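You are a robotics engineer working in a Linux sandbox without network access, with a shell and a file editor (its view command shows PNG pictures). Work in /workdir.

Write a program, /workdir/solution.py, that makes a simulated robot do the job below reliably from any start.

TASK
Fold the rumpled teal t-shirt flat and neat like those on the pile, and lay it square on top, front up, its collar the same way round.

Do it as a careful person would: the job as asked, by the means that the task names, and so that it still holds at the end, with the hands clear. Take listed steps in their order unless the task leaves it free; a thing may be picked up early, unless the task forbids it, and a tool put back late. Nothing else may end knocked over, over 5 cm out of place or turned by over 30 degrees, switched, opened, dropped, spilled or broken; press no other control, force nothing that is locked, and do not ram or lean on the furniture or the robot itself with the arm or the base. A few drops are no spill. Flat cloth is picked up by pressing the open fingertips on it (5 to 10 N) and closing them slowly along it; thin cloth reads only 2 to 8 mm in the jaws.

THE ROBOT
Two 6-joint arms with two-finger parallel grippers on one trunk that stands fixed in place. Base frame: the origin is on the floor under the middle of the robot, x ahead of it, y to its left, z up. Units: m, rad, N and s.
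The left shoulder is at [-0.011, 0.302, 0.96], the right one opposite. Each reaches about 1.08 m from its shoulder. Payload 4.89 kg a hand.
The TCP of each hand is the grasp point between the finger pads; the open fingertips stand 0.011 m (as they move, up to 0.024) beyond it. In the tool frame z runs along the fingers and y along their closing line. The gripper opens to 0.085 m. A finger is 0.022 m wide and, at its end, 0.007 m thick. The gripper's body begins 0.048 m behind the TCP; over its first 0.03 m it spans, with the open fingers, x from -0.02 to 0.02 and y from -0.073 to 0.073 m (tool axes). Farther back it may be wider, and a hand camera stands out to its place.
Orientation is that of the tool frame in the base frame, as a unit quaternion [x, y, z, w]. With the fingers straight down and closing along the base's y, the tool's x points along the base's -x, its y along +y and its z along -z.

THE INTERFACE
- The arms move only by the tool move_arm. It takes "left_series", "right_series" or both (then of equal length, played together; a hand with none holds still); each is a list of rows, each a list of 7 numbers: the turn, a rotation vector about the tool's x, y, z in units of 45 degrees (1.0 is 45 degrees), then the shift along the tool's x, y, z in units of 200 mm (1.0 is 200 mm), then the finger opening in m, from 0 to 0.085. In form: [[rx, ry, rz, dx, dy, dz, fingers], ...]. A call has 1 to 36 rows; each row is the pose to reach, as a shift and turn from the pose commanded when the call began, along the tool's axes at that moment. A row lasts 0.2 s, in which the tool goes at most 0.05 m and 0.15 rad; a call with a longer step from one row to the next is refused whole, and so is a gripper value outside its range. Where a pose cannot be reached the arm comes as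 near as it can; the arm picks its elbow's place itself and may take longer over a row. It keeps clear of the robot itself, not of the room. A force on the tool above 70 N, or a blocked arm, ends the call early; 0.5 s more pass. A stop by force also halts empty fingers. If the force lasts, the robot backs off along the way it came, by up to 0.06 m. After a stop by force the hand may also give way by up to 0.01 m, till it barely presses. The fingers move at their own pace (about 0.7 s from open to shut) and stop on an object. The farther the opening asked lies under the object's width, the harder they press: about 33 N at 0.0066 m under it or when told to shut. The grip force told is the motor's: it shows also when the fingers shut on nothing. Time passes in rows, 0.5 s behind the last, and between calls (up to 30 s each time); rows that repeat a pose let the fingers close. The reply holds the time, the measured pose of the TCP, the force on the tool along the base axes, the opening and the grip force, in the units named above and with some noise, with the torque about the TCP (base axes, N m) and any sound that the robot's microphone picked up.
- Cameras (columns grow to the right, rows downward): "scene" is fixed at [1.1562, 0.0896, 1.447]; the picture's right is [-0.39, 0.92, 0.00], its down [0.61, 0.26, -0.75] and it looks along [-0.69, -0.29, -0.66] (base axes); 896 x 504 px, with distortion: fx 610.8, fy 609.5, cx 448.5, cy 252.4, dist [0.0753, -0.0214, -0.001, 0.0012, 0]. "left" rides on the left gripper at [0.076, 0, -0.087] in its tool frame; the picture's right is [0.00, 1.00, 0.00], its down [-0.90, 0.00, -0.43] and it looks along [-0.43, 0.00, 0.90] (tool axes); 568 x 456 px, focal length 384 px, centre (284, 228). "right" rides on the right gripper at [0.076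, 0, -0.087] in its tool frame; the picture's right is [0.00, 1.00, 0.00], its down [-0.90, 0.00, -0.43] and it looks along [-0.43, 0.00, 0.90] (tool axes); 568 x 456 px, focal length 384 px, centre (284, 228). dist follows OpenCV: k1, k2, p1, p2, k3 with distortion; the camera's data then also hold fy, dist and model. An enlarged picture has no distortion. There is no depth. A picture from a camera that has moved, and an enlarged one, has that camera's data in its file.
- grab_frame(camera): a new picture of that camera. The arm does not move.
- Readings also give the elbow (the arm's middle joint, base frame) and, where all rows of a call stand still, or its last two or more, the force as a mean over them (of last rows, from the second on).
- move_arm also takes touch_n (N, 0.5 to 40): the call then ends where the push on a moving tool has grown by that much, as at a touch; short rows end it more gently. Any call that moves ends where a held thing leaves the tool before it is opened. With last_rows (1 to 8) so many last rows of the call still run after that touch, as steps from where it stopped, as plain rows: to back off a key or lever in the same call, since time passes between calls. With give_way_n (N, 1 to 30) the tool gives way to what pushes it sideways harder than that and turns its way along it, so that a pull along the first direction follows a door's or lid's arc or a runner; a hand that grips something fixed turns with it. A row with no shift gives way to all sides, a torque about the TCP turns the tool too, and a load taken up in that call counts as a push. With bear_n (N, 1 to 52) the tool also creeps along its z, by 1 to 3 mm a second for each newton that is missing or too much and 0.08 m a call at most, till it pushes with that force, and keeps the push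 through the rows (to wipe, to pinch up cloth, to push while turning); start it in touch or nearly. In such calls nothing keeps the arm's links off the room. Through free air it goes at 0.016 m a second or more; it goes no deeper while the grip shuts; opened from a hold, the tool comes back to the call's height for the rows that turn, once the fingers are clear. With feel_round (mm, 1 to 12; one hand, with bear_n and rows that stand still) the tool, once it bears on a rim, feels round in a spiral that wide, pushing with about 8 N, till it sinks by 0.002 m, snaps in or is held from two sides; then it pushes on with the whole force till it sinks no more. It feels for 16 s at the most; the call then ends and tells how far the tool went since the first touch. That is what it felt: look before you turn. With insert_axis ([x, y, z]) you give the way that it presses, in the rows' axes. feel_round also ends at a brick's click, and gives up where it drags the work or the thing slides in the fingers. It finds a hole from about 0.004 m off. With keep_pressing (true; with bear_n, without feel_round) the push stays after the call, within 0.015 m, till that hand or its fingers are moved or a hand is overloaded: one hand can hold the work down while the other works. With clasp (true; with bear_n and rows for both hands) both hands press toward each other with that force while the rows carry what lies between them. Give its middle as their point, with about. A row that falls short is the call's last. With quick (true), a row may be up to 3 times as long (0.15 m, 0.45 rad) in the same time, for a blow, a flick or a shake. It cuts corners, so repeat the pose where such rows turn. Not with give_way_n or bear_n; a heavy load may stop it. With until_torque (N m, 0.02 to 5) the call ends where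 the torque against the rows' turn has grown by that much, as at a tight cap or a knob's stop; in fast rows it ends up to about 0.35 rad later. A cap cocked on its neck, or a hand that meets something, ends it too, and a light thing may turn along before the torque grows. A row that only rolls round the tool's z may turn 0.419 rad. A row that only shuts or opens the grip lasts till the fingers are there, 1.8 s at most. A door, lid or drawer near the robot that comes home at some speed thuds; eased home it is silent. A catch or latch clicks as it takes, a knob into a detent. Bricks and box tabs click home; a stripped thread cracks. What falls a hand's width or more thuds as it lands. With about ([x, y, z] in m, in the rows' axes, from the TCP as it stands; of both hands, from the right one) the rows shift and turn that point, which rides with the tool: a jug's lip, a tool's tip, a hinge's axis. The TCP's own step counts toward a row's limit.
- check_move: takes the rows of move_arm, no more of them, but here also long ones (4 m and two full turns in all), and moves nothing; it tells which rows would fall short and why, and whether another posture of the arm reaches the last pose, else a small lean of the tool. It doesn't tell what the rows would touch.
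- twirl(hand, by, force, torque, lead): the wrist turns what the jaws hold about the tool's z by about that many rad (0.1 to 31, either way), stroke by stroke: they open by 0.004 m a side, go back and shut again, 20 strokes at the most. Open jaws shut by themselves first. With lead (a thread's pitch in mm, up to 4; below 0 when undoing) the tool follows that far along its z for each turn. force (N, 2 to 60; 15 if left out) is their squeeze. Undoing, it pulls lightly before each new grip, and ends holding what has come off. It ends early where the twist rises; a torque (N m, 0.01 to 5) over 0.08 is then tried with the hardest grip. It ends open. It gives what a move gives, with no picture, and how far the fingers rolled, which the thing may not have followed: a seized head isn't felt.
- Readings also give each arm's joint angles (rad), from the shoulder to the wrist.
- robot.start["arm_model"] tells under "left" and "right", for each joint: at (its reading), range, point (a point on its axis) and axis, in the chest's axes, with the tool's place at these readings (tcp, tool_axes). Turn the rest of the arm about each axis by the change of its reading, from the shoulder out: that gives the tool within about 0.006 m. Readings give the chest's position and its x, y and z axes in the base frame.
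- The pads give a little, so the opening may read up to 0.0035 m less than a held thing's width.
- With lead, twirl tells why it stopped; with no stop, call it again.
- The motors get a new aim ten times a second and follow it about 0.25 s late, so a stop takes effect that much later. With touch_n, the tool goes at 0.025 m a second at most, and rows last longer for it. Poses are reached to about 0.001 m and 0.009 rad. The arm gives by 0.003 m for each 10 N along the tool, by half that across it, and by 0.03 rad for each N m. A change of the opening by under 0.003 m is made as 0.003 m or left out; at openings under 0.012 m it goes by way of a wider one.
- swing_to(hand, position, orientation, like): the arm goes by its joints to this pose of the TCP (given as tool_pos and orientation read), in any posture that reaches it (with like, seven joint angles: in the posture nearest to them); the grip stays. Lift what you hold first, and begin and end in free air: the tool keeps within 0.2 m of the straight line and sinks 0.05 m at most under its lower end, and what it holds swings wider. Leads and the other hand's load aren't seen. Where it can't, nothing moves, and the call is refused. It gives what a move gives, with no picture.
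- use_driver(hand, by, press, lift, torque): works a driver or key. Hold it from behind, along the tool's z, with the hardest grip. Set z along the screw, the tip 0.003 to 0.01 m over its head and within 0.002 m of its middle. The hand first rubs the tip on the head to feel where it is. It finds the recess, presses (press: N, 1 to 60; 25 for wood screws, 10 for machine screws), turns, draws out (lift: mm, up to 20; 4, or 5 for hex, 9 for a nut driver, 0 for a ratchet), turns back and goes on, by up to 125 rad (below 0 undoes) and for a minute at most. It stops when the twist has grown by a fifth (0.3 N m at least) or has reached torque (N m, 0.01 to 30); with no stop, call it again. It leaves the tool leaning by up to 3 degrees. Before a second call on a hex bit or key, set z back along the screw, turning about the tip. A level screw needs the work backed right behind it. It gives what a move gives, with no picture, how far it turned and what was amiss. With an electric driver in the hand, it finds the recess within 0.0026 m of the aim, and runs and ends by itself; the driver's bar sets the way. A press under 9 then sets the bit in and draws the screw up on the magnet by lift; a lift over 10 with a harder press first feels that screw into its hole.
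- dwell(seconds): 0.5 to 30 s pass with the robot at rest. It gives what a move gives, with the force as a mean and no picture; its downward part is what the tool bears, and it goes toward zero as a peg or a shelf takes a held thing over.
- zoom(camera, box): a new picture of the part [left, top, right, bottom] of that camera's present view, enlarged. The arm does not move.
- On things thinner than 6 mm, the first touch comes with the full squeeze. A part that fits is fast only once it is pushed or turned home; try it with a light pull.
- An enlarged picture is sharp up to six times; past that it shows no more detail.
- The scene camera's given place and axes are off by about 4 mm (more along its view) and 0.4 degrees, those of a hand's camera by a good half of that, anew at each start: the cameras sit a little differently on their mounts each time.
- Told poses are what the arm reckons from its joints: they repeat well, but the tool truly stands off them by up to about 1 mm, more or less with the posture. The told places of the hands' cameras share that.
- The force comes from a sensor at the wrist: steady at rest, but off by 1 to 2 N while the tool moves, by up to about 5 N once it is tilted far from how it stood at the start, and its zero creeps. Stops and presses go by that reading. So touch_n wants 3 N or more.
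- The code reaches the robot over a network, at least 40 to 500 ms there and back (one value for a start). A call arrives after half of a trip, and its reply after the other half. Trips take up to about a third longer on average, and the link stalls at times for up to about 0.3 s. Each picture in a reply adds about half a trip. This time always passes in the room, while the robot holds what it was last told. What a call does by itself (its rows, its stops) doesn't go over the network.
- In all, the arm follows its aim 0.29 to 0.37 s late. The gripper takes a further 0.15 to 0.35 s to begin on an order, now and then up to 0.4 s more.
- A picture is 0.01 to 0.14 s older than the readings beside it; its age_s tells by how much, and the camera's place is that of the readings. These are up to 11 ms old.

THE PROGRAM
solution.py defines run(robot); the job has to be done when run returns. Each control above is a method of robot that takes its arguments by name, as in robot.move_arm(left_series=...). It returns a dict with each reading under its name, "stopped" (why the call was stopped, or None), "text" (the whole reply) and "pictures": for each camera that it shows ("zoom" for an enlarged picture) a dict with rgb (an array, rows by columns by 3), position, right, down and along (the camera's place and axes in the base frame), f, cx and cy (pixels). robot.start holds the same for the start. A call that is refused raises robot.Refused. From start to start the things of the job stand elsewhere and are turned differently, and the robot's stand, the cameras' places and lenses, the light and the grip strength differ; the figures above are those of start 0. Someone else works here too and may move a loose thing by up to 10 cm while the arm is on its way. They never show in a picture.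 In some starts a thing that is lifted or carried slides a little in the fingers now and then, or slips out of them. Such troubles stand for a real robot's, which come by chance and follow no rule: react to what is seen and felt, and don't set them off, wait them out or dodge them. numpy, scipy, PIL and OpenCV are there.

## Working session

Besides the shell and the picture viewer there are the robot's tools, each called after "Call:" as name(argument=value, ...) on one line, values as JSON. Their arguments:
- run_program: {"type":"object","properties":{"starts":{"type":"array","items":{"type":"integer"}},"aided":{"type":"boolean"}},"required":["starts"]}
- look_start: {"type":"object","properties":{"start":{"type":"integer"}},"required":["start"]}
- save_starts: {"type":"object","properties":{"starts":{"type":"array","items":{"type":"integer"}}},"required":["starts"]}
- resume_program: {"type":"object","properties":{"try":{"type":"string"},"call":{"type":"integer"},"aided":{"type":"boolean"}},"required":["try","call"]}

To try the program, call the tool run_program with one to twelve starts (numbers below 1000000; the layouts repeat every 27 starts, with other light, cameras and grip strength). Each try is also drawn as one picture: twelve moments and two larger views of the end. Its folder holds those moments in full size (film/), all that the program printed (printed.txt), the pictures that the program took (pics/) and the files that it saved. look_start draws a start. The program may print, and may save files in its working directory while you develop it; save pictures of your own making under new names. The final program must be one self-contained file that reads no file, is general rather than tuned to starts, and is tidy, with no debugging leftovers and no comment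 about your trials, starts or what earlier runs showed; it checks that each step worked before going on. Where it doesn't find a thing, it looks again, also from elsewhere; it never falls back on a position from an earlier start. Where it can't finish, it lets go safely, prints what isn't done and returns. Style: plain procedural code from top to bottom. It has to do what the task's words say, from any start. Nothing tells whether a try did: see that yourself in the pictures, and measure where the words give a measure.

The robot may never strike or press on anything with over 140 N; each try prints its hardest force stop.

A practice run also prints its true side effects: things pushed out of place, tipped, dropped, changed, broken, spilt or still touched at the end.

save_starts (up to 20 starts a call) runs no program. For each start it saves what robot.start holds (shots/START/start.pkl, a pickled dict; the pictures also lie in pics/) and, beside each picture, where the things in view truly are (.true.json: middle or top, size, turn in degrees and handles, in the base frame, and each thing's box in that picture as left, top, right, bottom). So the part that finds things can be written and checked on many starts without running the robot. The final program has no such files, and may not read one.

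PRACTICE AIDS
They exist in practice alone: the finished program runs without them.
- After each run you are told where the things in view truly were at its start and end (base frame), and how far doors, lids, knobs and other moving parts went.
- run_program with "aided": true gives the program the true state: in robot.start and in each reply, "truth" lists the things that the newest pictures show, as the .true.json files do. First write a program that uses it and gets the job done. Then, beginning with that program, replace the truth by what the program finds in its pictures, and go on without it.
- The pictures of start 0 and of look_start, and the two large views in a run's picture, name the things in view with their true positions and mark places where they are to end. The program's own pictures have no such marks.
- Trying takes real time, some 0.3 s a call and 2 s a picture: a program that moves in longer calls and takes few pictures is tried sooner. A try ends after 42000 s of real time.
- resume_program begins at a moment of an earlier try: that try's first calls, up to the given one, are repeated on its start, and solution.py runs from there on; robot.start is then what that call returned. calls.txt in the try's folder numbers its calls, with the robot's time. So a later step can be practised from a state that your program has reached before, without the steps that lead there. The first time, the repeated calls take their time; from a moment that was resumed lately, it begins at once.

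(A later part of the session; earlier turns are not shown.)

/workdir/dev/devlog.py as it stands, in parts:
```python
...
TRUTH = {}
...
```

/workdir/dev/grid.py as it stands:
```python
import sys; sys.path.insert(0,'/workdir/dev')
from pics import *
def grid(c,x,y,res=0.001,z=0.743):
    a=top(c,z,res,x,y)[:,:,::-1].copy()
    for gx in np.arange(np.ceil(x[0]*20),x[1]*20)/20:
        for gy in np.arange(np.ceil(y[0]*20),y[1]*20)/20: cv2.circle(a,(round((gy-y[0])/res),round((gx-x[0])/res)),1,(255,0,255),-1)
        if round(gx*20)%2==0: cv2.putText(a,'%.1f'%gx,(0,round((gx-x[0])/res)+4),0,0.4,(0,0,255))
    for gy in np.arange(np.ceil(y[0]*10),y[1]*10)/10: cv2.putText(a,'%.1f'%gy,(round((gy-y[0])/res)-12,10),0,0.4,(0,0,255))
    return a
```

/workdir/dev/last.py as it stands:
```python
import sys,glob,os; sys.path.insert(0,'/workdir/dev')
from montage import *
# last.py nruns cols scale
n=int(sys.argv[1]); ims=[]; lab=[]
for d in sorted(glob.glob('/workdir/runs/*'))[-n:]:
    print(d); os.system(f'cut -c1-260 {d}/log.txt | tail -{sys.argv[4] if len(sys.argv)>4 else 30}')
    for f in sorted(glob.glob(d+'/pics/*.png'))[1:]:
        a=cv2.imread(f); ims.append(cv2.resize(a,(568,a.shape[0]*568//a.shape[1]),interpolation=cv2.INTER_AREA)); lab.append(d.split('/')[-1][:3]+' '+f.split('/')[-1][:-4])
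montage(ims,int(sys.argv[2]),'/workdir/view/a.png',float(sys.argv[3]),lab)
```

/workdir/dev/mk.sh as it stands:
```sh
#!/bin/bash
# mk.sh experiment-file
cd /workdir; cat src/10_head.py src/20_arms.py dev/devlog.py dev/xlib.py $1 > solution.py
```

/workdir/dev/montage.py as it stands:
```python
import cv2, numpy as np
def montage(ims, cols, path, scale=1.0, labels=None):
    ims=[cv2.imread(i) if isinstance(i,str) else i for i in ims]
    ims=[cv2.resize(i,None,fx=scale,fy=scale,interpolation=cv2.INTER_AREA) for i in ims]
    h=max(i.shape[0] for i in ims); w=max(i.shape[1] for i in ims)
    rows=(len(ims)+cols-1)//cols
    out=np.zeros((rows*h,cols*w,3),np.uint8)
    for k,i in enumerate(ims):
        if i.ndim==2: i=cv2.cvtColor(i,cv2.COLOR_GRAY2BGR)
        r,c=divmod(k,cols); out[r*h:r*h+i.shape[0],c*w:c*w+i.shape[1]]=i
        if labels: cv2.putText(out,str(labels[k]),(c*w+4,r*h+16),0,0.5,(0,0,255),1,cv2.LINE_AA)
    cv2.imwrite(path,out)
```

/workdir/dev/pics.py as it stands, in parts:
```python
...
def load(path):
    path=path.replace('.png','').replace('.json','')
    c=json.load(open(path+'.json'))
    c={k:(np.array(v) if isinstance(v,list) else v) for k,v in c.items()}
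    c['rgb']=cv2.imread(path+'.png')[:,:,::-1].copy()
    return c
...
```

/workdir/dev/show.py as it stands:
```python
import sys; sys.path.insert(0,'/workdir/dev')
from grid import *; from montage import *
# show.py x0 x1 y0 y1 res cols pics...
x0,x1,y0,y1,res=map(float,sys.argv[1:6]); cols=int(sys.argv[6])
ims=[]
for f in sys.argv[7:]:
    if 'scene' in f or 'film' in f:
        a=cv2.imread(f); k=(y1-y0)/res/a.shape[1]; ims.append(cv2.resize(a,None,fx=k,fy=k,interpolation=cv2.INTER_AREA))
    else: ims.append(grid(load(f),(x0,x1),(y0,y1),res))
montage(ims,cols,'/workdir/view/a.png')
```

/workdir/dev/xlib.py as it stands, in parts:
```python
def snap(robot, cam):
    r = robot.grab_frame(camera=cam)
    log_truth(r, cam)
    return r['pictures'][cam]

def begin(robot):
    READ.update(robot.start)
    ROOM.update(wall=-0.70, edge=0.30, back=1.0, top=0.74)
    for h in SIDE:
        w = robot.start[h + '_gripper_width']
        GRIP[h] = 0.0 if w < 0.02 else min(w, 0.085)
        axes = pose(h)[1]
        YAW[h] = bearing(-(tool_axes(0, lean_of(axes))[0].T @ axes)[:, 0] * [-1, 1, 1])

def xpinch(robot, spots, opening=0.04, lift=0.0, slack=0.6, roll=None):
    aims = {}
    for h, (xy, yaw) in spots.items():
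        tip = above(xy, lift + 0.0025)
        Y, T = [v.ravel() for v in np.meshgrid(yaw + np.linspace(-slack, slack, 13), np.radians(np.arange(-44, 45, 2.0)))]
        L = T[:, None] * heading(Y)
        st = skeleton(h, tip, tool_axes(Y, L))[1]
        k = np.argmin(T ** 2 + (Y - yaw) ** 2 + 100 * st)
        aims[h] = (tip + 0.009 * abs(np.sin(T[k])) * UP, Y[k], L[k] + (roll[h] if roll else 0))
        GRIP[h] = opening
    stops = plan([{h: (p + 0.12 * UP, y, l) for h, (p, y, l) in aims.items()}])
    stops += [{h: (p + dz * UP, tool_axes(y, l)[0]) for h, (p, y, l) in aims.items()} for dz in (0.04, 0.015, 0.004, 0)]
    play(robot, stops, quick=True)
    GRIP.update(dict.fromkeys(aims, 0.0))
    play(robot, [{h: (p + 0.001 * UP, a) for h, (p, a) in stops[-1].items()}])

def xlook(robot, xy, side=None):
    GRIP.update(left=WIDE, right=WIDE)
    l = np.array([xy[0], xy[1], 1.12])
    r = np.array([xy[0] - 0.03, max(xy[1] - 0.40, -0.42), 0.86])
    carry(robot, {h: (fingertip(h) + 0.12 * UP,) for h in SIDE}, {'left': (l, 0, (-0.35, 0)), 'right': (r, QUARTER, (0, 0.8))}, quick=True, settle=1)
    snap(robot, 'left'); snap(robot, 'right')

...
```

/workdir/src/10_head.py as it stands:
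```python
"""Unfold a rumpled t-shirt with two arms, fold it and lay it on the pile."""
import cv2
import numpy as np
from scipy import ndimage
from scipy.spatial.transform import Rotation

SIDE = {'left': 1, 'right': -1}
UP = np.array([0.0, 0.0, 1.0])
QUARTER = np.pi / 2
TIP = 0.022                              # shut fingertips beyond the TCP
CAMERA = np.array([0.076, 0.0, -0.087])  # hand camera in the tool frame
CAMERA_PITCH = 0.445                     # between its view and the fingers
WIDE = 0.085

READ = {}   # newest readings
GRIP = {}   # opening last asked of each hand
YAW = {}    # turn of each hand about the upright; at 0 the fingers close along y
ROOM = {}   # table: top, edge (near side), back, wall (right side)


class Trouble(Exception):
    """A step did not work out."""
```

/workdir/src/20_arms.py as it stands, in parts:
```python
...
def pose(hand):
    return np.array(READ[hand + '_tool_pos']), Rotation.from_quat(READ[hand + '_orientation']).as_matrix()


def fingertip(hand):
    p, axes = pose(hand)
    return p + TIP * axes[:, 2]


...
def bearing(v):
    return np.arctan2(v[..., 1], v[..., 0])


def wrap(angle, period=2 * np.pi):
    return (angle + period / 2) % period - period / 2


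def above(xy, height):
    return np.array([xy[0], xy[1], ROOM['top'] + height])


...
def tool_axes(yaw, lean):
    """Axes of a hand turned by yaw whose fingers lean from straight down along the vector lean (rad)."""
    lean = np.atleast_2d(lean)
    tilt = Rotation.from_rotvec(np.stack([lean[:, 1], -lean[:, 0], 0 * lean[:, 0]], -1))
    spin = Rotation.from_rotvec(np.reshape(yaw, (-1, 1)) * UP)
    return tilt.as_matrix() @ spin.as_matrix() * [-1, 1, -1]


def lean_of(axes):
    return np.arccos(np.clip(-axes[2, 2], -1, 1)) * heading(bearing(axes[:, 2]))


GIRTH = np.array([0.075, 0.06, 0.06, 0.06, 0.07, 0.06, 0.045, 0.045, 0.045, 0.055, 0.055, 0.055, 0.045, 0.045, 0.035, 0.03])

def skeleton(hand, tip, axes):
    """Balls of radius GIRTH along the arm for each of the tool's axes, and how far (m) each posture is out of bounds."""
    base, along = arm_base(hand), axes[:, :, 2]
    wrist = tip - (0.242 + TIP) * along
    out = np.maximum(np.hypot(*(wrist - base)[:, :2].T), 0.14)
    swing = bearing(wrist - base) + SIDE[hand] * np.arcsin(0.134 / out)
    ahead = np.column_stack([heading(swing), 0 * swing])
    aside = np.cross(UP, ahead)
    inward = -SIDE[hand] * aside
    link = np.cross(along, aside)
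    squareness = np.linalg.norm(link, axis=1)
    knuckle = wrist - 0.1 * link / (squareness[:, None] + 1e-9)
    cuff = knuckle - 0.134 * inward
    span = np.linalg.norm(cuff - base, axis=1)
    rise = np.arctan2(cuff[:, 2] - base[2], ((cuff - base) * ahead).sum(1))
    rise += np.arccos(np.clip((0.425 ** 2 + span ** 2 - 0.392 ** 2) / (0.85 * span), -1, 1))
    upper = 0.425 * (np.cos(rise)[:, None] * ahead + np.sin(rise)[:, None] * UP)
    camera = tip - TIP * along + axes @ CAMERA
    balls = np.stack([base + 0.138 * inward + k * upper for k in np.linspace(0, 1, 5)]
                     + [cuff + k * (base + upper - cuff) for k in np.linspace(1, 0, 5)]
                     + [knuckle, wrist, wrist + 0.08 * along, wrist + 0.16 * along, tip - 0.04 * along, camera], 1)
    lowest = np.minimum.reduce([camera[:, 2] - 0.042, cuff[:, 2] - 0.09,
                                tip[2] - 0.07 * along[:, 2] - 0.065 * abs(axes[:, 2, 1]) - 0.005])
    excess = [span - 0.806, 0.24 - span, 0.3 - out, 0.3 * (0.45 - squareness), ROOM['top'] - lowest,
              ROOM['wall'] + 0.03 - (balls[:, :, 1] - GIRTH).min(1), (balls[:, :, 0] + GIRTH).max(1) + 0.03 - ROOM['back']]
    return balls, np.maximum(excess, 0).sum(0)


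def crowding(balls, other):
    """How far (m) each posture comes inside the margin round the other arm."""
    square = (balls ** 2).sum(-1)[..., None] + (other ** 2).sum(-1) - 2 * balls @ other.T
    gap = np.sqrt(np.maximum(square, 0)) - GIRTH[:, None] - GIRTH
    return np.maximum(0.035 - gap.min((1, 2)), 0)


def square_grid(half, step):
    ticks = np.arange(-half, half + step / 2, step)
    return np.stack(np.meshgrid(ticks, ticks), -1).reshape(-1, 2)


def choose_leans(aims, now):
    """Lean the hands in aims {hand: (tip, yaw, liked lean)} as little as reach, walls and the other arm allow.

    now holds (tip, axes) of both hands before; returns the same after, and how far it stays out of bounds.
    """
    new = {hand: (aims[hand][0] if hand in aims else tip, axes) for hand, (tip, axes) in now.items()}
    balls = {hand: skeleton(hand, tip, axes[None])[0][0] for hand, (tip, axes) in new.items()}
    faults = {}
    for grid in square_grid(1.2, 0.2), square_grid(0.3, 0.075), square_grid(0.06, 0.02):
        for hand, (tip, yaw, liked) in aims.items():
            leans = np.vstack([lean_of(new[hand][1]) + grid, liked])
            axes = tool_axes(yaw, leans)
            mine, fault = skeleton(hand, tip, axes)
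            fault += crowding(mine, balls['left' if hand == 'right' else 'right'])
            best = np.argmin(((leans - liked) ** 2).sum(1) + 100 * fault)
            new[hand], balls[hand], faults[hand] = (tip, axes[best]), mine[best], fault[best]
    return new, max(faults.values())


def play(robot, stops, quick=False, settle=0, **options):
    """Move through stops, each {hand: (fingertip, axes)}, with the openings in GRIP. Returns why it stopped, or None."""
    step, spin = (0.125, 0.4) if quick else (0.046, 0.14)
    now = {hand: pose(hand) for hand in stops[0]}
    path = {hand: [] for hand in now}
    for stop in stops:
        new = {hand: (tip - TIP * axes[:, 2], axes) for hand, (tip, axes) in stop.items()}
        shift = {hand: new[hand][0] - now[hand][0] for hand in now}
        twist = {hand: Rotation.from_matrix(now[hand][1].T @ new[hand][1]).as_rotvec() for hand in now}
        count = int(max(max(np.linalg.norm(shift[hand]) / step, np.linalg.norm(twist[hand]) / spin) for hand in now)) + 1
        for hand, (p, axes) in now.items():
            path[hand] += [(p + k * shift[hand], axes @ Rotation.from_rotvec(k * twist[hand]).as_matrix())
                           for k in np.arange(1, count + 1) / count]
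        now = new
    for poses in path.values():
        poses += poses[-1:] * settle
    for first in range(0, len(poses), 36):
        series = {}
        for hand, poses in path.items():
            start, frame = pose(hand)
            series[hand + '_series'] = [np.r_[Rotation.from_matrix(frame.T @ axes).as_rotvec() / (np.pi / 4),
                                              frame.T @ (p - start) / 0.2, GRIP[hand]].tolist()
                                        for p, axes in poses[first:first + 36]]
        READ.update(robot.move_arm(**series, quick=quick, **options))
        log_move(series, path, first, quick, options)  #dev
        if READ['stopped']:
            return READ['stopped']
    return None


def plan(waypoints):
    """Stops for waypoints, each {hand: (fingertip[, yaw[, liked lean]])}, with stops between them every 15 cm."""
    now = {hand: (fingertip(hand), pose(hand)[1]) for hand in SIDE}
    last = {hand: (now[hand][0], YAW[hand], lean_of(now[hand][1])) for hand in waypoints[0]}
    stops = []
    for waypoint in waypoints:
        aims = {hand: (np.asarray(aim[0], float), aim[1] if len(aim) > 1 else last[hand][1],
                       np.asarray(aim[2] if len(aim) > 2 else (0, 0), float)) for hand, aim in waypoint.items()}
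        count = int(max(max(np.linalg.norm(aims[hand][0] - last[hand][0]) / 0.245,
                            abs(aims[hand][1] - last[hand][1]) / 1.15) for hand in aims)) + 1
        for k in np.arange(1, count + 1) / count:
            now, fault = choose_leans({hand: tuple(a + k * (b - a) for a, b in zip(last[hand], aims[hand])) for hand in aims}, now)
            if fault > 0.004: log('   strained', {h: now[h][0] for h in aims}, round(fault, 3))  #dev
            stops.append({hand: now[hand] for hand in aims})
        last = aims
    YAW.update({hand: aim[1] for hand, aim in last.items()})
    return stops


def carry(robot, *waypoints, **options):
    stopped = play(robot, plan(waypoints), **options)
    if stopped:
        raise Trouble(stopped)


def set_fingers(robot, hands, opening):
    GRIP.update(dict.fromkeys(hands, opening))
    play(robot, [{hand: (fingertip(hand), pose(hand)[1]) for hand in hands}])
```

Call:
resume_program(try="runs/014_start3", call=48, aided=true)

```text
start 3: the program crashed; ended at 125 s after 4 calls; force stops 0; side effects: shirt is still touched; picture: runs/021_start3/film.png
truly, at the start (base frame, m): rumpled teal t-shirt middle [0.518, -0.379, 0.783], its own corners (two of the hem, then the upper outer ends) [[0.389, -0.349, 0.745], [0.544, -0.372, 0.747], [0.405, -0.473, 0.742], [0.449, -0.303, 0.741]], the middle of its top edge [0.647, -0.439, 0.746], 14% lying open
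truly, at the end (base frame, m): rumpled teal t-shirt middle [0.514, 0.181, 0.864], its own corners (two of the hem, then the upper outer ends) [[0.408, 0.344, 1.059], [0.45, 0.104, 1.02], [0.452, 0.119, 0.747], [0.595, 0.127, 0.758]], the middle of its top edge [0.509, -0.002, 0.742], 22% lying open; folded teal t-shirt middle [0.513, 0.386, 0.769], turned -89.0 degrees; folded teal t-shirt middle [0.531, 0.391, 0.749], turned -91.0 degrees
Traceback (most recent call last):
  File "solution.py", line 283, in run
    carry(robot, at(0.706, -0.38, 0.82, 0), at(0.706, -0.3, 1.0, 0), at(0.68, -0.2, 1.1, 0), at(0.55, 0.1, 1.13, q * 0.8), at(0.36, y, 1.12, q),
    ~~~~~^^^^^^^^^^^^^^^^^^^^^^^^^^^^^^^^^^^^^^^^^^^^^^^^^^^^^^^^^^^^^^^^^^^^^^^^^^^^^^^^^^^^^^^^^^^^^^^^^^^^^^^^^^^^^^^^^^^^^^^^^^^^^^^^^^^^^^^
  File "solution.py", line 180, in carry
    stopped = play(robot, plan(waypoints), **options)
  File "solution.py", line 153, in play
    READ.update(robot.move_arm(**series, quick=quick, **options))
                ~~~~~~~~~~~~~~^^^^^^^^^^^^^^^^^^^^^^^^^^^^^^^^^^
Refused: row 1 steps farther than a row can; nothing moved
```

Call:
resume_program(try="runs/014_start3", call=48, aided=true)

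```text
start 3: the program ran to its end; ended at 147 s after 16 calls; force stops 0; side effects: none; picture: runs/022_start3/film.png
truly, at the start (base frame, m): rumpled teal t-shirt middle [0.518, -0.379, 0.783], its own corners (two of the hem, then the upper outer ends) [[0.389, -0.349, 0.745], [0.544, -0.372, 0.747], [0.405, -0.473, 0.742], [0.449, -0.303, 0.741]], the middle of its top edge [0.647, -0.439, 0.746], 14% lying open
truly, at the end (base frame, m): rumpled teal t-shirt middle [0.497, 0.381, 0.782], its own corners (two of the hem, then the upper outer ends) [[0.642, 0.491, 0.786], [0.624, 0.265, 0.745], [0.575, 0.42, 0.796], [0.546, 0.34, 0.785]], the middle of its top edge [0.658, 0.374, 0.788], 27% lying open; folded teal t-shirt middle [0.513, 0.478, 0.769], turned -91.0 degrees; folded teal t-shirt middle [0.53, 0.468, 0.749], turned -93.0 degrees
```

```bash
cd /workdir && python3 -u dev/last.py 3 4 0.7
```

```text
/workdir/runs/020_start3
[    2  113.8] variant 0 1798970943.8691072
[   13  116.8] move 10 q   l [ 0.589 -0.127  0.747] ln[-0.   -0.01] off 0.004 F[-1.1, -0.1, 5.9] w0.0503 g1.2 r [ 0.824 -0.128  0.745] ln[ 0. -0.] off 0.002 F[-0.9, 0.2, 4.4] w0.0503 g0.4 
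[   44  119.0] move 1    l [ 0.591 -0.126  0.749] ln[0. 0.] off 0.005 F[-1.9, -0.2, 13.8] w0.0068 g16.4 r [ 0.825 -0.127  0.747] ln[-0.  0.] off 0.002 F[0.3, -0.7, 7.2] w0.0068 g23.1 
[  137  128.0] move 36    l [0.558 0.505 0.999] ln[0.15 0.  ] off 0.006 F[0.1, -0.7, 0.6] w0.0065 g15.3 r [0.557 0.267 1.001] ln[0.21 0.08] off 0.004 F[0.0, 0.7, 0.0] w0.0053 g36.9 
[  174  131.1] move 11    l [0.365 0.506 0.808] ln[ 0.41 -0.72] off 0.007 F[1.3, -2.4, 0.7] w0.0065 g15.5 r [0.36  0.267 0.803] ln[0.42 0.03] off 0.001 F[0.8, 1.4, 1.1] w0.0056 g36.6 ['left hand out of reach, approached as far as the arm can: row 11 (row 11: j
[  199  133.7] move 1    l [0.365 0.506 0.808] ln[ 0.4  -0.72] off 0.000 F[0.6, -1.0, 0.6] w0.0405 g0.0 r [0.359 0.268 0.803] ln[0.42 0.03] off 0.001 F[0.0, 0.2, 0.2] w0.0405 g0.0 
[  209  134.7] move 3    l [0.364 0.506 0.808] ln[ 0.4  -0.72] off 0.035 F[0.9, -1.2, 0.6] w0.0405 g0.0 r [0.35  0.267 0.807] ln[0.35 0.09] off 0.018 F[-0.1, 0.2, 0.0] w0.0405 g0.0 ['left hand out of reach, approached as far as the arm can: row 1 (row 1: joint
[  220  138.2] move 13 q   l [0.522 0.388 1.119] ln[-0.35 -0.01] off 0.003 F[-0.5, -0.8, 1.0] w0.0852 g0.1 r [ 0.489 -0.014  0.86 ] ln[-0.    0.81] off 0.001 F[1.0, 0.1, 0.0] w0.0852 g0.2 
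[  221  138.2] truth left [[0.653, 0.522, 0.788], [0.645, 0.285, 0.785], [0.58, 0.431, 0.795], [0.558, 0.35, 0.785]] [0.687, 0.376, 0.781] 0.29 0.818
[  222  138.2] truth right [[0.653, 0.522, 0.788], [0.645, 0.285, 0.785], [0.58, 0.431, 0.795], [0.558, 0.35, 0.785]] [0.687, 0.376, 0.781] 0.29 0.818
/workdir/runs/021_start3
[    2  113.8] variant 1 1798971194.7553737
[   19  116.8] move 10 q   l [ 0.581 -0.386  0.748] ln[ 0.   -0.21] off 0.004 F[-0.1, 0.1, 4.6] w0.0556 g1.0 r [ 0.836 -0.386  0.746] ln[-0.   -0.01] off 0.004 F[-1.0, 0.4, 8.0] w0.0556 g1.6 
[   51  118.6] move 1    l [ 0.585 -0.385  0.751] ln[ 0.01 -0.21] off 0.006 F[6.5, -0.5, 11.9] w0.0036 g36.0 r [ 0.835 -0.384  0.749] ln[-0.  0.] off 0.005 F[-3.8, 0.5, 18.4] w0.0027 g36.9 
[  122  124.5] move 36    l [0.459 0.331 1.122] ln[-0.02  0.01] off 0.274 F[0.1, -0.9, -0.3] w0.0032 g36.5 r [0.474 0.125 1.117] ln[0.   0.01] off 0.245 F[-0.1, 0.0, -1.0] w0.0027 g36.3 ['left hand out of reach, approached as far as the arm can: row 25 (row 25
/workdir/runs/022_start3
[    2  113.8] variant 2 1798971383.879725
[   14  116.8] move 10 q   l [ 0.589 -0.127  0.747] ln[ 0.   -0.01] off 0.004 F[-1.2, 0.0, 6.2] w0.0503 g1.2 r [ 0.824 -0.128  0.745] ln[-0. -0.] off 0.001 F[-0.3, 0.6, 4.0] w0.05 g0.1 
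[   53  119.0] move 1    l [ 0.591 -0.126  0.749] ln[0. 0.] off 0.004 F[-3.2, 0.2, 16.3] w0.0071 g16.2 r [ 0.825 -0.127  0.747] ln[ 0.01 -0.  ] off 0.002 F[0.1, -1.0, 6.9] w0.0065 g26.6 
[  160  127.1] move 36    l [0.429 0.305 0.886] ln[0.17 0.03] off 0.004 F[-0.2, -0.4, 0.8] w0.0065 g14.9 r [0.43  0.067 0.888] ln[0.34 0.01] off 0.001 F[0.0, 0.8, 0.4] w0.0056 g24.4 
[  183  128.6] move 3    l [0.361 0.305 0.805] ln[0.02 0.25] off 0.001 F[-0.1, -0.7, 1.5] w0.0068 g15.7 r [0.36  0.067 0.804] ln[ 0.5 -0. ] off 0.000 F[0.2, 0.3, 0.0] w0.0056 g23.9 
[  210  130.6] move 1    l [0.36  0.305 0.804] ln[0.02 0.25] off 0.001 F[-1.1, -0.4, 0.9] w0.0408 g0.1 r [0.36  0.067 0.804] ln[ 0.5 -0. ] off 0.000 F[0.1, -0.1, 0.7] w0.0408 g0.0 
[  223  131.8] move 1    l [0.33  0.305 0.814] ln[-0.06  0.26] off 0.001 F[-0.6, -0.3, 0.5] w0.0408 g0.0 r [0.33  0.066 0.814] ln[ 0.5 -0. ] off 0.001 F[0.1, -0.1, 0.5] w0.0408 g0.1 
[  238  135.1] move 12 q   l [0.521 0.185 1.119] ln[-0.35  0.  ] off 0.002 F[-0.6, -0.8, 0.5] w0.0848 g0.0 r [ 0.49  -0.213  0.86 ] ln[0.01 0.8 ] off 0.001 F[0.8, 0.3, 0.2] w0.0852 g0.1 
[  238  135.1] truth left [[0.646, 0.294, 0.785], [0.617, 0.09, 0.751], [0.573, 0.227, 0.767], [0.548, 0.155, 0.75]] [0.676, 0.186, 0.742] 0.28 0.818
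[  239  135.1] truth right [[0.646, 0.294, 0.785], [0.617, 0.09, 0.751], [0.573, 0.227, 0.767], [0.548, 0.155, 0.75]] [0.676, 0.186, 0.742] 0.28 0.818
[  249  138.1] move 8 q   l [0.52  0.31  0.784] ln[-0. -0.] off 0.002 F[-0.6, -1.1, 7.6] w0.0604 g1.9 
[  274  140.0] move 1    l [0.521 0.31  0.788] ln[ 0.01 -0.01] off 0.005 F[-0.8, -5.2, 17.9] w0.0088 g12.7 
[  301  142.1] move 6    l [0.519 0.512 0.794] ln[-0.    0.01] off 0.006 F[-0.3, -2.0, 0.9] w0.0065 g23.3 
[  317  143.7] move 1    l [0.519 0.511 0.795] ln[-0.    0.01] off 0.000 F[-0.3, -0.2, 1.1] w0.05 g0.0 
[  326  146.0] move 6 q   l [0.521 0.385 1.12 ] ln[-0.35  0.  ] off 0.002 F[-0.9, -1.0, 0.0] w0.0852 g0.1 r [ 0.489 -0.014  0.86 ] ln[-0.01  0.8 ] off 0.001 F[0.9, -0.7, -0.3] w0.0852 g0.1 
[  327  146.0] truth left [[0.642, 0.491, 0.786], [0.624, 0.265, 0.745], [0.575, 0.42, 0.796], [0.546, 0.34, 0.785]] [0.658, 0.374, 0.788] 0.27 0.817
[  327  146.0] truth right [[0.642, 0.491, 0.786], [0.624, 0.265, 0.745], [0.575, 0.42, 0.796], [0.546, 0.34, 0.785]] [0.658, 0.374, 0.788] 0.27 0.817
```

View /workdir/view/a.png

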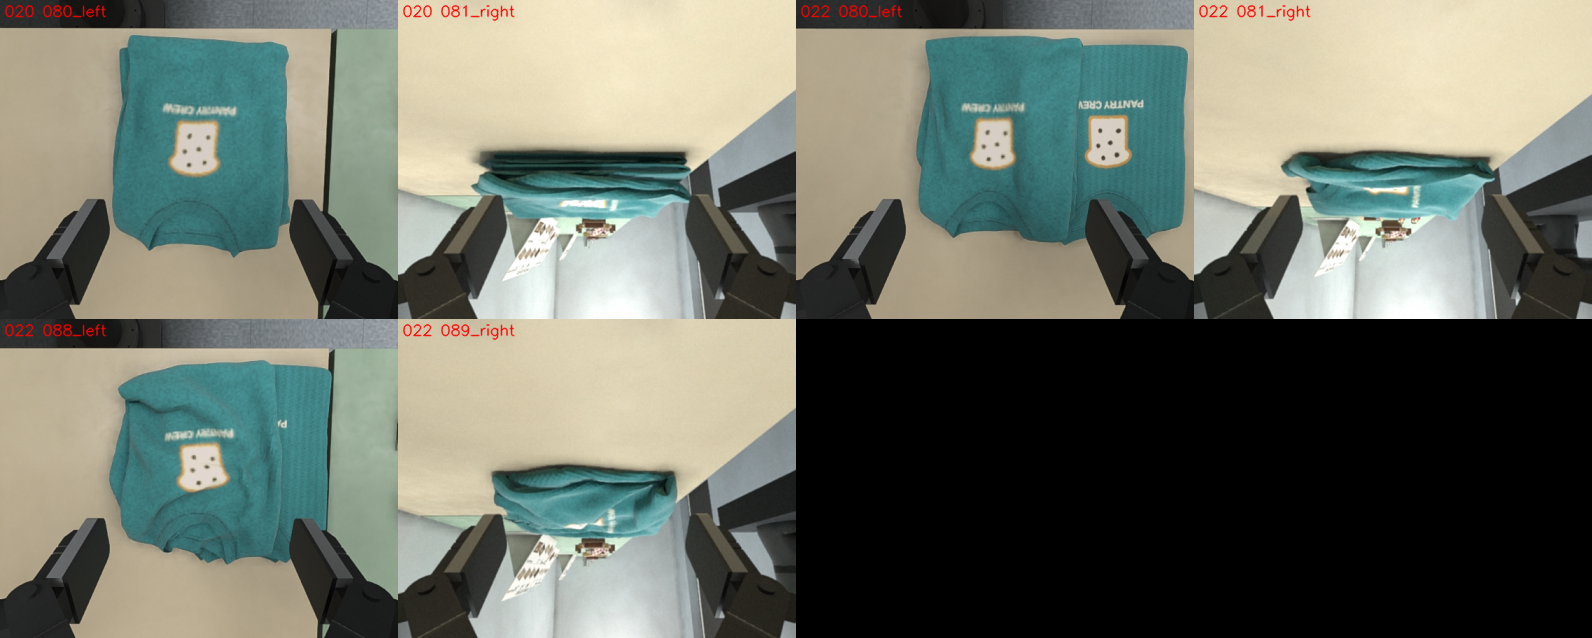

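```bash
cd /workdir && python3 - <<'EOF'
s=open('src/20_arms.py').read()
s=s.replace('''def skeleton(hand, tip, axes):
    """Balls of radius GIRTH along the arm for each of the tool's axes, and how far (m) each posture is out of bounds."""
    base, along''','''def skeleton(hand, tip, yaw, lean):
    """Balls of radius GIRTH along the arm for each yaw and lean, and how far (m) each posture is out of bounds."""
    axes = tool_axes(yaw, lean)
    base, along''')
s=s.replace('''    excess = [span - 0.806,''','''    roll = np.arctan2((np.cross(link, axes[:, :, 0]) * along).sum(1), -(link * axes[:, :, 0]).sum(1))
    roll = yaw - swing + wrap(roll - yaw + swing)
    excess = [0.1 * (abs(roll) - 2.9), span - 0.806,''')
a=s.index('def choose_leans'); b=s.index('def play')
s=s[:a]+'''def choose_leans(aims, now):
    """Lean the hands in aims {hand: (tip, yaw, liked lean)} as near to the liked as reach, walls and the other arm allow.

    now holds (tip, yaw, lean) of both hands before; returns the same after, and how far it stays out of bounds.
    """
    new = {hand: (*aims.get(hand, state)[:2], state[2]) for hand, state in now.items()}
    balls = {hand: skeleton(hand, *state)[0][0] for hand, state in new.items()}
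    faults = {}
    for grid in square_grid(1.2, 0.2), square_grid(0.3, 0.075), square_grid(0.06, 0.02):
        for hand, (tip, yaw, liked) in aims.items():
            leans = np.vstack([new[hand][2] + grid, liked])
            mine, fault = skeleton(hand, tip, yaw, leans)
            fault += crowding(mine, balls[OTHER[hand]])
            best = np.argmin(((leans - liked) ** 2).sum(1) + 100 * fault)
            new[hand], balls[hand], faults[hand] = (tip, yaw, leans[best]), mine[best], fault[best]
    return new, max(faults.values())


def stance():
    return {hand: (fingertip(hand), YAW[hand], lean_of(pose(hand)[1])) for hand in SIDE}


'''+s[b:]
s=s.replace('''    now = {hand: (fingertip(hand), pose(hand)[1]) for hand in SIDE}
    last = {hand: (now[hand][0], YAW[hand], lean_of(now[hand][1])) for hand in waypoints[0]}
''','''    now = last = stance()
''')
s=s.replace('''    YAW.update({hand: aim[1] for hand, aim in last.items()})
''','')
s=s.replace('''each {hand: (fingertip, axes)}''','''each {hand: (fingertip, yaw, lean)}''')
s=s.replace('''        new = {hand: (tip - TIP * axes[:, 2], axes) for hand, (tip, axes) in stop.items()}
''','''        new = {hand: tool_pose(*state) for hand, state in stop.items()}
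''')
s=s.replace('''def lean_of(axes):''','''def tool_pose(tip, yaw, lean):
    axes = tool_axes(yaw, lean)[0]
    return tip - TIP * axes[:, 2], axes


def lean_of(axes):''')
s=s.replace('''def stance():
    return {hand: (fingertip(hand), YAW[hand], lean_of(pose(hand)[1])) for hand in SIDE}
''','''def stance(hands=SIDE):
    """(fingertip, yaw, lean) of the hands as they stand."""
    states = {}
    for hand in hands:
        axes, joints = pose(hand)[1], READ[hand + '_joint angles']
        lean = lean_of(axes)
        about = SIDE[hand] * (joints[6] - joints[0])
        yaw = bearing(tool_axes(0, lean)[0].T @ axes[:, 0] * [1, -1, 1])
        states[hand] = fingertip(hand), about + wrap(yaw - about), lean
    return states
''')
s=s.replace('''    play(robot, [{hand: (fingertip(hand), pose(hand)[1]) for hand in hands}])''','''    play(robot, [stance(hands)])''')
s=s.replace('''            return READ['stopped']
''','''            return READ['stopped']
        if any(np.linalg.norm(poses[first:first + 36][-1][0] - pose(hand)[0]) > 0.02 for hand, poses in path.items()):
            return 'an arm fell short of its aim'
''')
s=s.replace("step, spin = (0.125, 0.4) if quick else (0.046, 0.14)","step, spin = (0.125, 0.4) if quick else (0.043, 0.13)")
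open('src/20_arms.py','w').write(s)
s=open('src/10_head.py').read()
s=s.replace("YAW = {}    # turn of each hand about the upright; at 0 the fingers close along y\n","").replace("UP = np","OTHER = {'left': 'right', 'right': 'left'}\nUP = np")
open('src/10_head.py','w').write(s)
s=open('dev/xlib.py').read()
s=s.replace("""        axes = pose(h)[1]
        YAW[h] = bearing(-(tool_axes(0, lean_of(axes))[0].T @ axes)[:, 0] * [-1, 1, 1])
""","")
s=s.replace("skeleton(h, tip, tool_axes(Y, L))","skeleton(h, tip, Y, L)").replace("(p + dz * UP, tool_axes(y, l)[0])","(p + dz * UP, y, l)").replace("(p + 0.001 * UP, a) for h, (p, a) in","(p + 0.001 * UP, y, l) for h, (p, y, l) in")
open('dev/xlib.py','w').write(s)
EOF
cat > dev/t1.py <<'EOF'
exec(open('src/10_head.py').read()+open('src/20_arms.py').read()+open('dev/devlog.py').read())
READ.update(pickle.load(open('shots/0/start.pkl','rb'))); ROOM.update(wall=-0.70, edge=0.30, back=1.0, top=0.74)
print(stance())
READ['left_orientation']=Rotation.from_matrix(tool_axes(1.0,[0.3,0.2])[0]).as_quat(); print(stance())
for y in (2,2.3,2.5,3,-3.3,-3.6): print(y,skeleton('left',np.array([0.4744,0.016,1.09]),y,np.zeros(2))[1])
EOF
python3 dev/t1.py; sed -n '/^def run/,$p' runs/009_start3/solution.py;  sed -n '/^def run/,$p' runs/012_start3/solution.py; python3 dev/show.py 0.28 1.0 -0.7 0.3 0.002 3 runs/009_start3/pics/027_left.png runs/009_start3/pics/038_right.png runs/009_start3/pics/033_scene.png
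```

```text
{'left': (array([0.474, 0.016, 1.089]), 0.001999999333333724, array([0., 0.])), 'right': (array([ 0.439, -0.4  ,  1.048]), 0.001999999333333724, array([ 0.   , -0.002]))}
{'left': (array([0.481, 0.02 , 1.09 ]), 0.9999999999999993, array([0.3, 0.2])), 'right': (array([ 0.439, -0.4  ,  1.048]), 0.001999999333333724, array([ 0.   , -0.002]))}
2 [0.]
2.3 [0.]
2.5 [0.014]
3 [0.064]
-3.3 [0.]
-3.6 [0.016]
def run(robot):
    begin(robot)
    snap(robot, 'left')
    C = np.array(S['truth']['own_corners'])
    pinch(robot, {'left': (C[0, :2] + [-0.003, -0.005], -np.pi / 2), 'right': (C[3, :2] + [0.005, -0.025], np.pi / 2)})
    lay_fold(robot, 0.86, 0.17, 0.48, 0.10, 0.09)
    C = np.array(S['truth']['own_corners']); c = np.array(S['truth']['centre'])
    ins = lambda p, d: p[:2] + d * (c - p)[:2] / np.linalg.norm((c - p)[:2])
    pinch(robot, {'left': (ins(C[1], 0.018), -np.pi / 2), 'right': (ins(C[2], 0.018), np.pi / 2)})
    lay_fold(robot, 0.86, 0.17, 0.50, 0.10, 0.09)
def run(robot):
    begin(robot)
    v = variant('e4')
    pinch(robot, {'left': ([0.569, 0.181], -np.pi / 2), 'right': ([0.535, -0.381], np.pi / 2)})
    lay_line(robot, 0.84, 0.17, [0.578, 0.57][v], [0, 0.8][v])
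```

View /workdir/view/a.png

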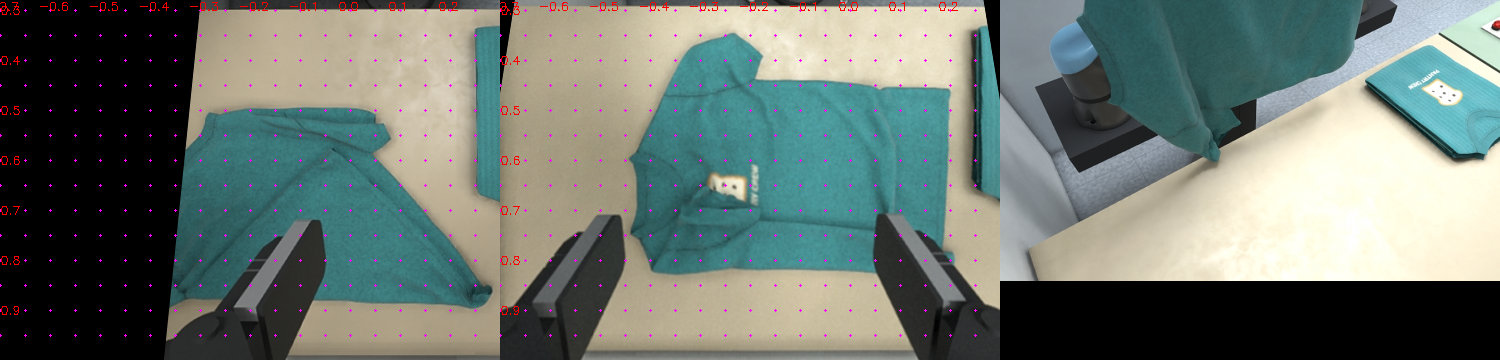

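```bash
cd /workdir && cat >> dev/xlib.py <<'EOF'

def xover(robot):
    GRIP.update(left=WIDE, right=WIDE)
    x = ROOM['edge'] + 0.2
    carry(robot, {h: (fingertip(h) + 0.1 * UP,) for h in SIDE},
          {'left': ([x, ROOM['wall'] + 0.85, 1.2], -0.5), 'right': ([x, ROOM['wall'] + 0.53, 1.31], 0, (-0.24, 0))}, quick=True, settle=1)
    snap(robot, 'right')

def xframe():
    C = np.array(TRUTH['own_corners'])[:, :2]; n = np.array(TRUTH['neck'][:2]); m = (C[0] + C[1]) / 2
    L = np.linalg.norm(m - n); u = (m - n) / L; w = np.array([u[1], -u[0]])
    hw = (C[0] - C[1]) / np.linalg.norm(C[0] - C[1]); hw *= np.sign(hw @ w)
    return n, m, u, w, hw
EOF
cat > dev/x.py <<'EOF'

def run(robot):
    begin(robot)
    snap(robot, 'left')
    C = np.array(TRUTH['own_corners'])
    xpinch(robot, {'left': (C[0, :2] + [-0.003, -0.005], -QUARTER), 'right': (C[3, :2] + [0.005, -0.025], QUARTER)})
    def at(x, z, a):
        return {'left': (above([x, 0.17], z), -QUARTER), 'right': (above([x + 0.1 * np.sin(a), 0.17 - 0.48], z + 0.1 * np.cos(a)), QUARTER)}
    carry(robot, {h: (fingertip(h) + 0.1 * UP,) for h in SIDE}, at(0.58, 0.4, 0), at(0.3, 0.62, 0), settle=2)
    carry(robot, at(0.33, 0.5, 0), at(0.56, 0.25, 0.4), at(0.73, 0.07, 1.0), at(0.79, 0.015, 1.57))
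    set_fingers(robot, SIDE, 0.04)
    xover(robot)
    n, m, u, w, hw = xframe()
    xpinch(robot, {'left': (m + 0.137 * hw - 0.018 * u, -QUARTER), 'right': (n + 0.137 * w + 0.038 * u, QUARTER)})
    def at(x, z):
        return {'left': (above([x, 0.17], z), -QUARTER), 'right': (above([x, 0.17 - 0.595], z), QUARTER)}
    carry(robot, {h: (fingertip(h) + 0.1 * UP,) for h in SIDE}, at(0.55, 0.35), at(0.3, 0.52), settle=1)
    snap(robot, 'scene')
    carry(robot, at(0.34, 0.42), at(0.53, 0.23), at(0.71, 0.06), at(0.76, 0.014))
    set_fingers(robot, SIDE, 0.035)
    xover(robot)
    n, m, u, w, hw = xframe()
EOF
dev/mk.sh dev/x.py
```

```text
(no output)
```

Call:
resume_program(try="runs/006_start3", call=19, aided=true)

```text
start 3: the program ran to its end; ended at 87 s after 16 calls; force stops 0; side effects: none; picture: runs/023_start3/film.png
truly, at the start (base frame, m): rumpled teal t-shirt middle [0.518, -0.379, 0.783], its own corners (two of the hem, then the upper outer ends) [[0.389, -0.349, 0.745], [0.544, -0.372, 0.747], [0.405, -0.473, 0.742], [0.449, -0.303, 0.741]], the middle of its top edge [0.647, -0.439, 0.746], 14% lying open
truly, at the end (base frame, m): rumpled teal t-shirt middle [0.596, -0.163, 0.746], its own corners (two of the hem, then the upper outer ends) [[0.687, 0.193, 0.742], [0.413, 0.187, 0.742], [0.287, -0.336, 0.746], [0.615, -0.33, 0.741]], the middle of its top edge [0.642, -0.471, 0.742], 74% lying open
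```

```bash
cd /workdir && d=$(ls -d runs/* | tail -1); cut -c1-240 $d/log.txt; python3 dev/show.py 0.25 1.0 -0.65 0.3 0.0018 3 $d/pics/*_right.png $d/pics/*_scene.png
```

```text
[    1   45.2] truth left [[0.84, 0.267, 0.765], [0.577, -0.032, 0.764], [0.837, -0.415, 0.766], [0.505, 0.023, 0.741]] [0.565, -0.322, 0.742] 0.6 0.779
[   12   48.8] move 10 q   l [0.837 0.262 0.746] ln[ 0. -0.] off 0.003 F[-1.0, -0.6, 4.8] w0.0399 g0.7 r [ 0.507 -0.001  0.746] ln[0. 0.] off 0.004 F[-0.4, 0.3, 5.6] w0.0399 g0.3 
[   34   50.5] move 1    l [0.838 0.262 0.747] ln[ 0.01 -0.  ] off 0.003 F[1.9, -0.9, 11.9] w0.002 g36.0 r [ 0.51  -0.001  0.746] ln[0. 0.] off 0.002 F[-1.2, 0.4, 10.5] w0.002 g36.9 
[   87   56.8] move 27    l [0.304 0.171 1.358] ln[-0.01  0.  ] off 0.004 F[0.4, -0.8, 0.1] w0.002 g36.5 r [ 0.305 -0.307  1.457] ln[-0.13 -0.06] off 0.007 F[0.1, 0.8, -1.3] w0.0015 g36.7 
[  131   62.6] move 25    l [0.789 0.172 0.756] ln[-0.  0.] off 0.002 F[-1.1, -1.1, 1.4] w0.002 g36.8 r [ 0.889 -0.313  0.755] ln[-0.  0.] off 0.003 F[-0.9, 0.8, -0.5] w0.0015 g36.6 
[  145   64.5] move 1    l [0.789 0.172 0.756] ln[-0.  0.] off 0.000 F[-0.7, -0.4, 0.3] w0.0399 g0.1 r [ 0.889 -0.313  0.755] ln[-0.  0.] off 0.000 F[-0.3, 0.1, 0.0] w0.0396 g0.0 
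[  154   67.1] move 8 q   l [0.499 0.149 1.198] ln[ 0.01 -0.  ] off 0.003 F[-0.1, -0.5, 1.6] w0.0852 g0.0 r [ 0.499 -0.168  1.309] ln[-0.23 -0.  ] off 0.002 F[0.0, -0.1, -0.4] w0.0852 g0.1 
[  154   67.1] truth right [[0.769, 0.194, 0.744], [0.368, 0.186, 0.742], [0.385, -0.29, 0.748], [0.867, -0.285, 0.766]] [0.58, -0.429, 0.742] 0.84 0.775
[  162   70.2] move 10 q   l [0.705 0.178 0.744] ln[-0.  0.] off 0.004 F[-0.7, -1.0, 1.8] w0.0405 g0.5 r [ 0.714 -0.388  0.743] ln[-0.  0.] off 0.002 F[-0.2, 0.0, 2.6] w0.0405 g0.0 
[  188   73.0] move 1    l [0.706 0.174 0.744] ln[0. 0.] off 0.001 F[-0.2, 0.0, 5.3] w0.0041 g13.7 r [ 0.716 -0.388  0.744] ln[0. 0.] off 0.001 F[-0.1, 0.2, 4.4] w0.0041 g13.2 
[  237   77.8] move 20    l [0.299 0.171 1.258] ln[0. 0.] off 0.002 F[-0.4, -1.1, 0.1] w0.0041 g13.1 r [ 0.303 -0.424  1.26 ] ln[-0.23 -0.  ] off 0.003 F[0.4, 0.7, -1.2] w0.0041 g12.5 
[  240   77.8] truth scene [[0.312, 0.189, 1.168], [0.295, 0.188, 0.902], [0.323, -0.325, 0.79], [0.34, -0.343, 1.064]] [0.274, -0.453, 1.142] 0.13 1.273
[  287   82.8] move 19    l [0.761 0.171 0.755] ln[-0.  0.] off 0.002 F[-1.3, -0.5, 0.7] w0.0041 g13.8 r [ 0.758 -0.427  0.753] ln[-0.01  0.  ] off 0.003 F[-0.4, 0.1, 0.1] w0.0041 g12.7 
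[  300   84.2] move 1    l [0.761 0.171 0.754] ln[-0.  0.] off 0.000 F[-1.0, -0.3, 0.1] w0.0348 g0.0 r [ 0.758 -0.427  0.753] ln[-0. -0.] off 0.000 F[-0.3, 0.1, -0.2] w0.0348 g0.0 
[  307   86.7] move 8 q   l [0.499 0.149 1.199] ln[ 0.01 -0.  ] off 0.002 F[0.1, -0.4, 0.6] w0.0852 g0.1 r [ 0.502 -0.17   1.311] ln[-0.24 -0.  ] off 0.002 F[0.3, -0.1, -0.1] w0.0852 g0.1 
[  308   86.7] truth right [[0.687, 0.193, 0.742], [0.413, 0.187, 0.742], [0.287, -0.336, 0.746], [0.615, -0.33, 0.741]] [0.642, -0.471, 0.742] 0.74 0.773
```

View /workdir/view/a.png

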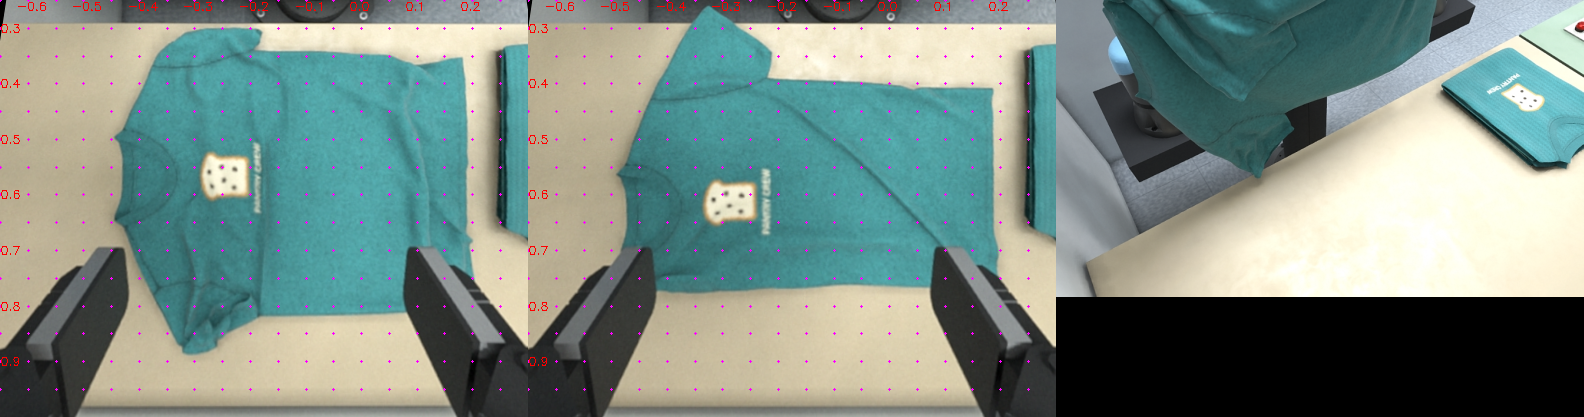

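```bash
cd /workdir && tail -2 runs/023_start3/calls.txt; cat > dev/x.py <<'EOF'

def run(robot):
    begin(robot)
    xpinch(robot, {'left': ([0.505, 0.171], -QUARTER), 'right': ([0.507, -0.437], QUARTER)})
    def at(x, z):
        return {'left': (above([0.505 + x, 0.171], z), -QUARTER), 'right': (above([0.507 + x, -0.437], z), QUARTER)}
    carry(robot, at(0.02, 0.09), at(0.08, 0.18), at(0.19, 0.24), at(0.19, 0.19), at(0.08, 0.08), at(0.015, 0.014))
    set_fingers(robot, SIDE, 0.035)
    xover(robot)
    n = TRUTH['neck']
    yf = n[1] - 0.02 + 0.365
    q = -np.pi / 2; zp = 0.779; y = 0.386
    w = 0.121
    def at(x, y, z, a, t=0):
        d = w * np.array([np.cos(a), np.sin(a), 0])
        return {'left': (np.array([x, y, z]) - d, a, (t, 0)), 'right': (np.array([x, y, z]) + d, a, (t, 0))}
    xpinch(robot, {'left': ([0.642 - w, yf], 0), 'right': ([0.642 + w, yf], 0)}, opening=0.04, slack=0.1)
    carry(robot, at(0.642, yf, 0.82, 0), at(0.642, yf - 0.05, 1.12, 0), at(0.68, -0.05, 1.18, q / 2), at(0.70, y, 1.17, q))
    snap(robot, 'scene')
    carry(robot, at(0.705, y, zp + 0.33, q), at(0.52, y, zp + 0.2, q, 0.1), at(0.40, y, zp + 0.08, q, 0.1), at(0.36, y, zp + 0.022, q, 0.1))
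    set_fingers(robot, SIDE, 0.035)
    xlook(robot, [0.52, y])
EOF
dev/mk.sh dev/x.py
```

```text
34 86.7 s move_arm
35 86.9 s grab_frame
```

Call:
resume_program(try="runs/023_start3", call=35, aided=true)

```text
start 3: the program ran to its end; ended at 122 s after 15 calls; force stops 0; side effects: none; picture: runs/024_start3/film.png
truly, at the start (base frame, m): rumpled teal t-shirt middle [0.518, -0.379, 0.783], its own corners (two of the hem, then the upper outer ends) [[0.389, -0.349, 0.745], [0.544, -0.372, 0.747], [0.405, -0.473, 0.742], [0.449, -0.303, 0.741]], the middle of its top edge [0.647, -0.439, 0.746], 14% lying open
truly, at the end (base frame, m): rumpled teal t-shirt middle [0.517, 0.38, 0.793], its own corners (two of the hem, then the upper outer ends) [[0.671, 0.283, 0.781], [0.662, 0.481, 0.781], [0.619, 0.458, 0.803], [0.603, 0.324, 0.784]], the middle of its top edge [0.645, 0.372, 0.781], 28% lying open; folded teal t-shirt middle [0.513, 0.386, 0.769], turned -89.0 degrees; folded teal t-shirt middle [0.531, 0.391, 0.749], turned -91.0 degrees
```

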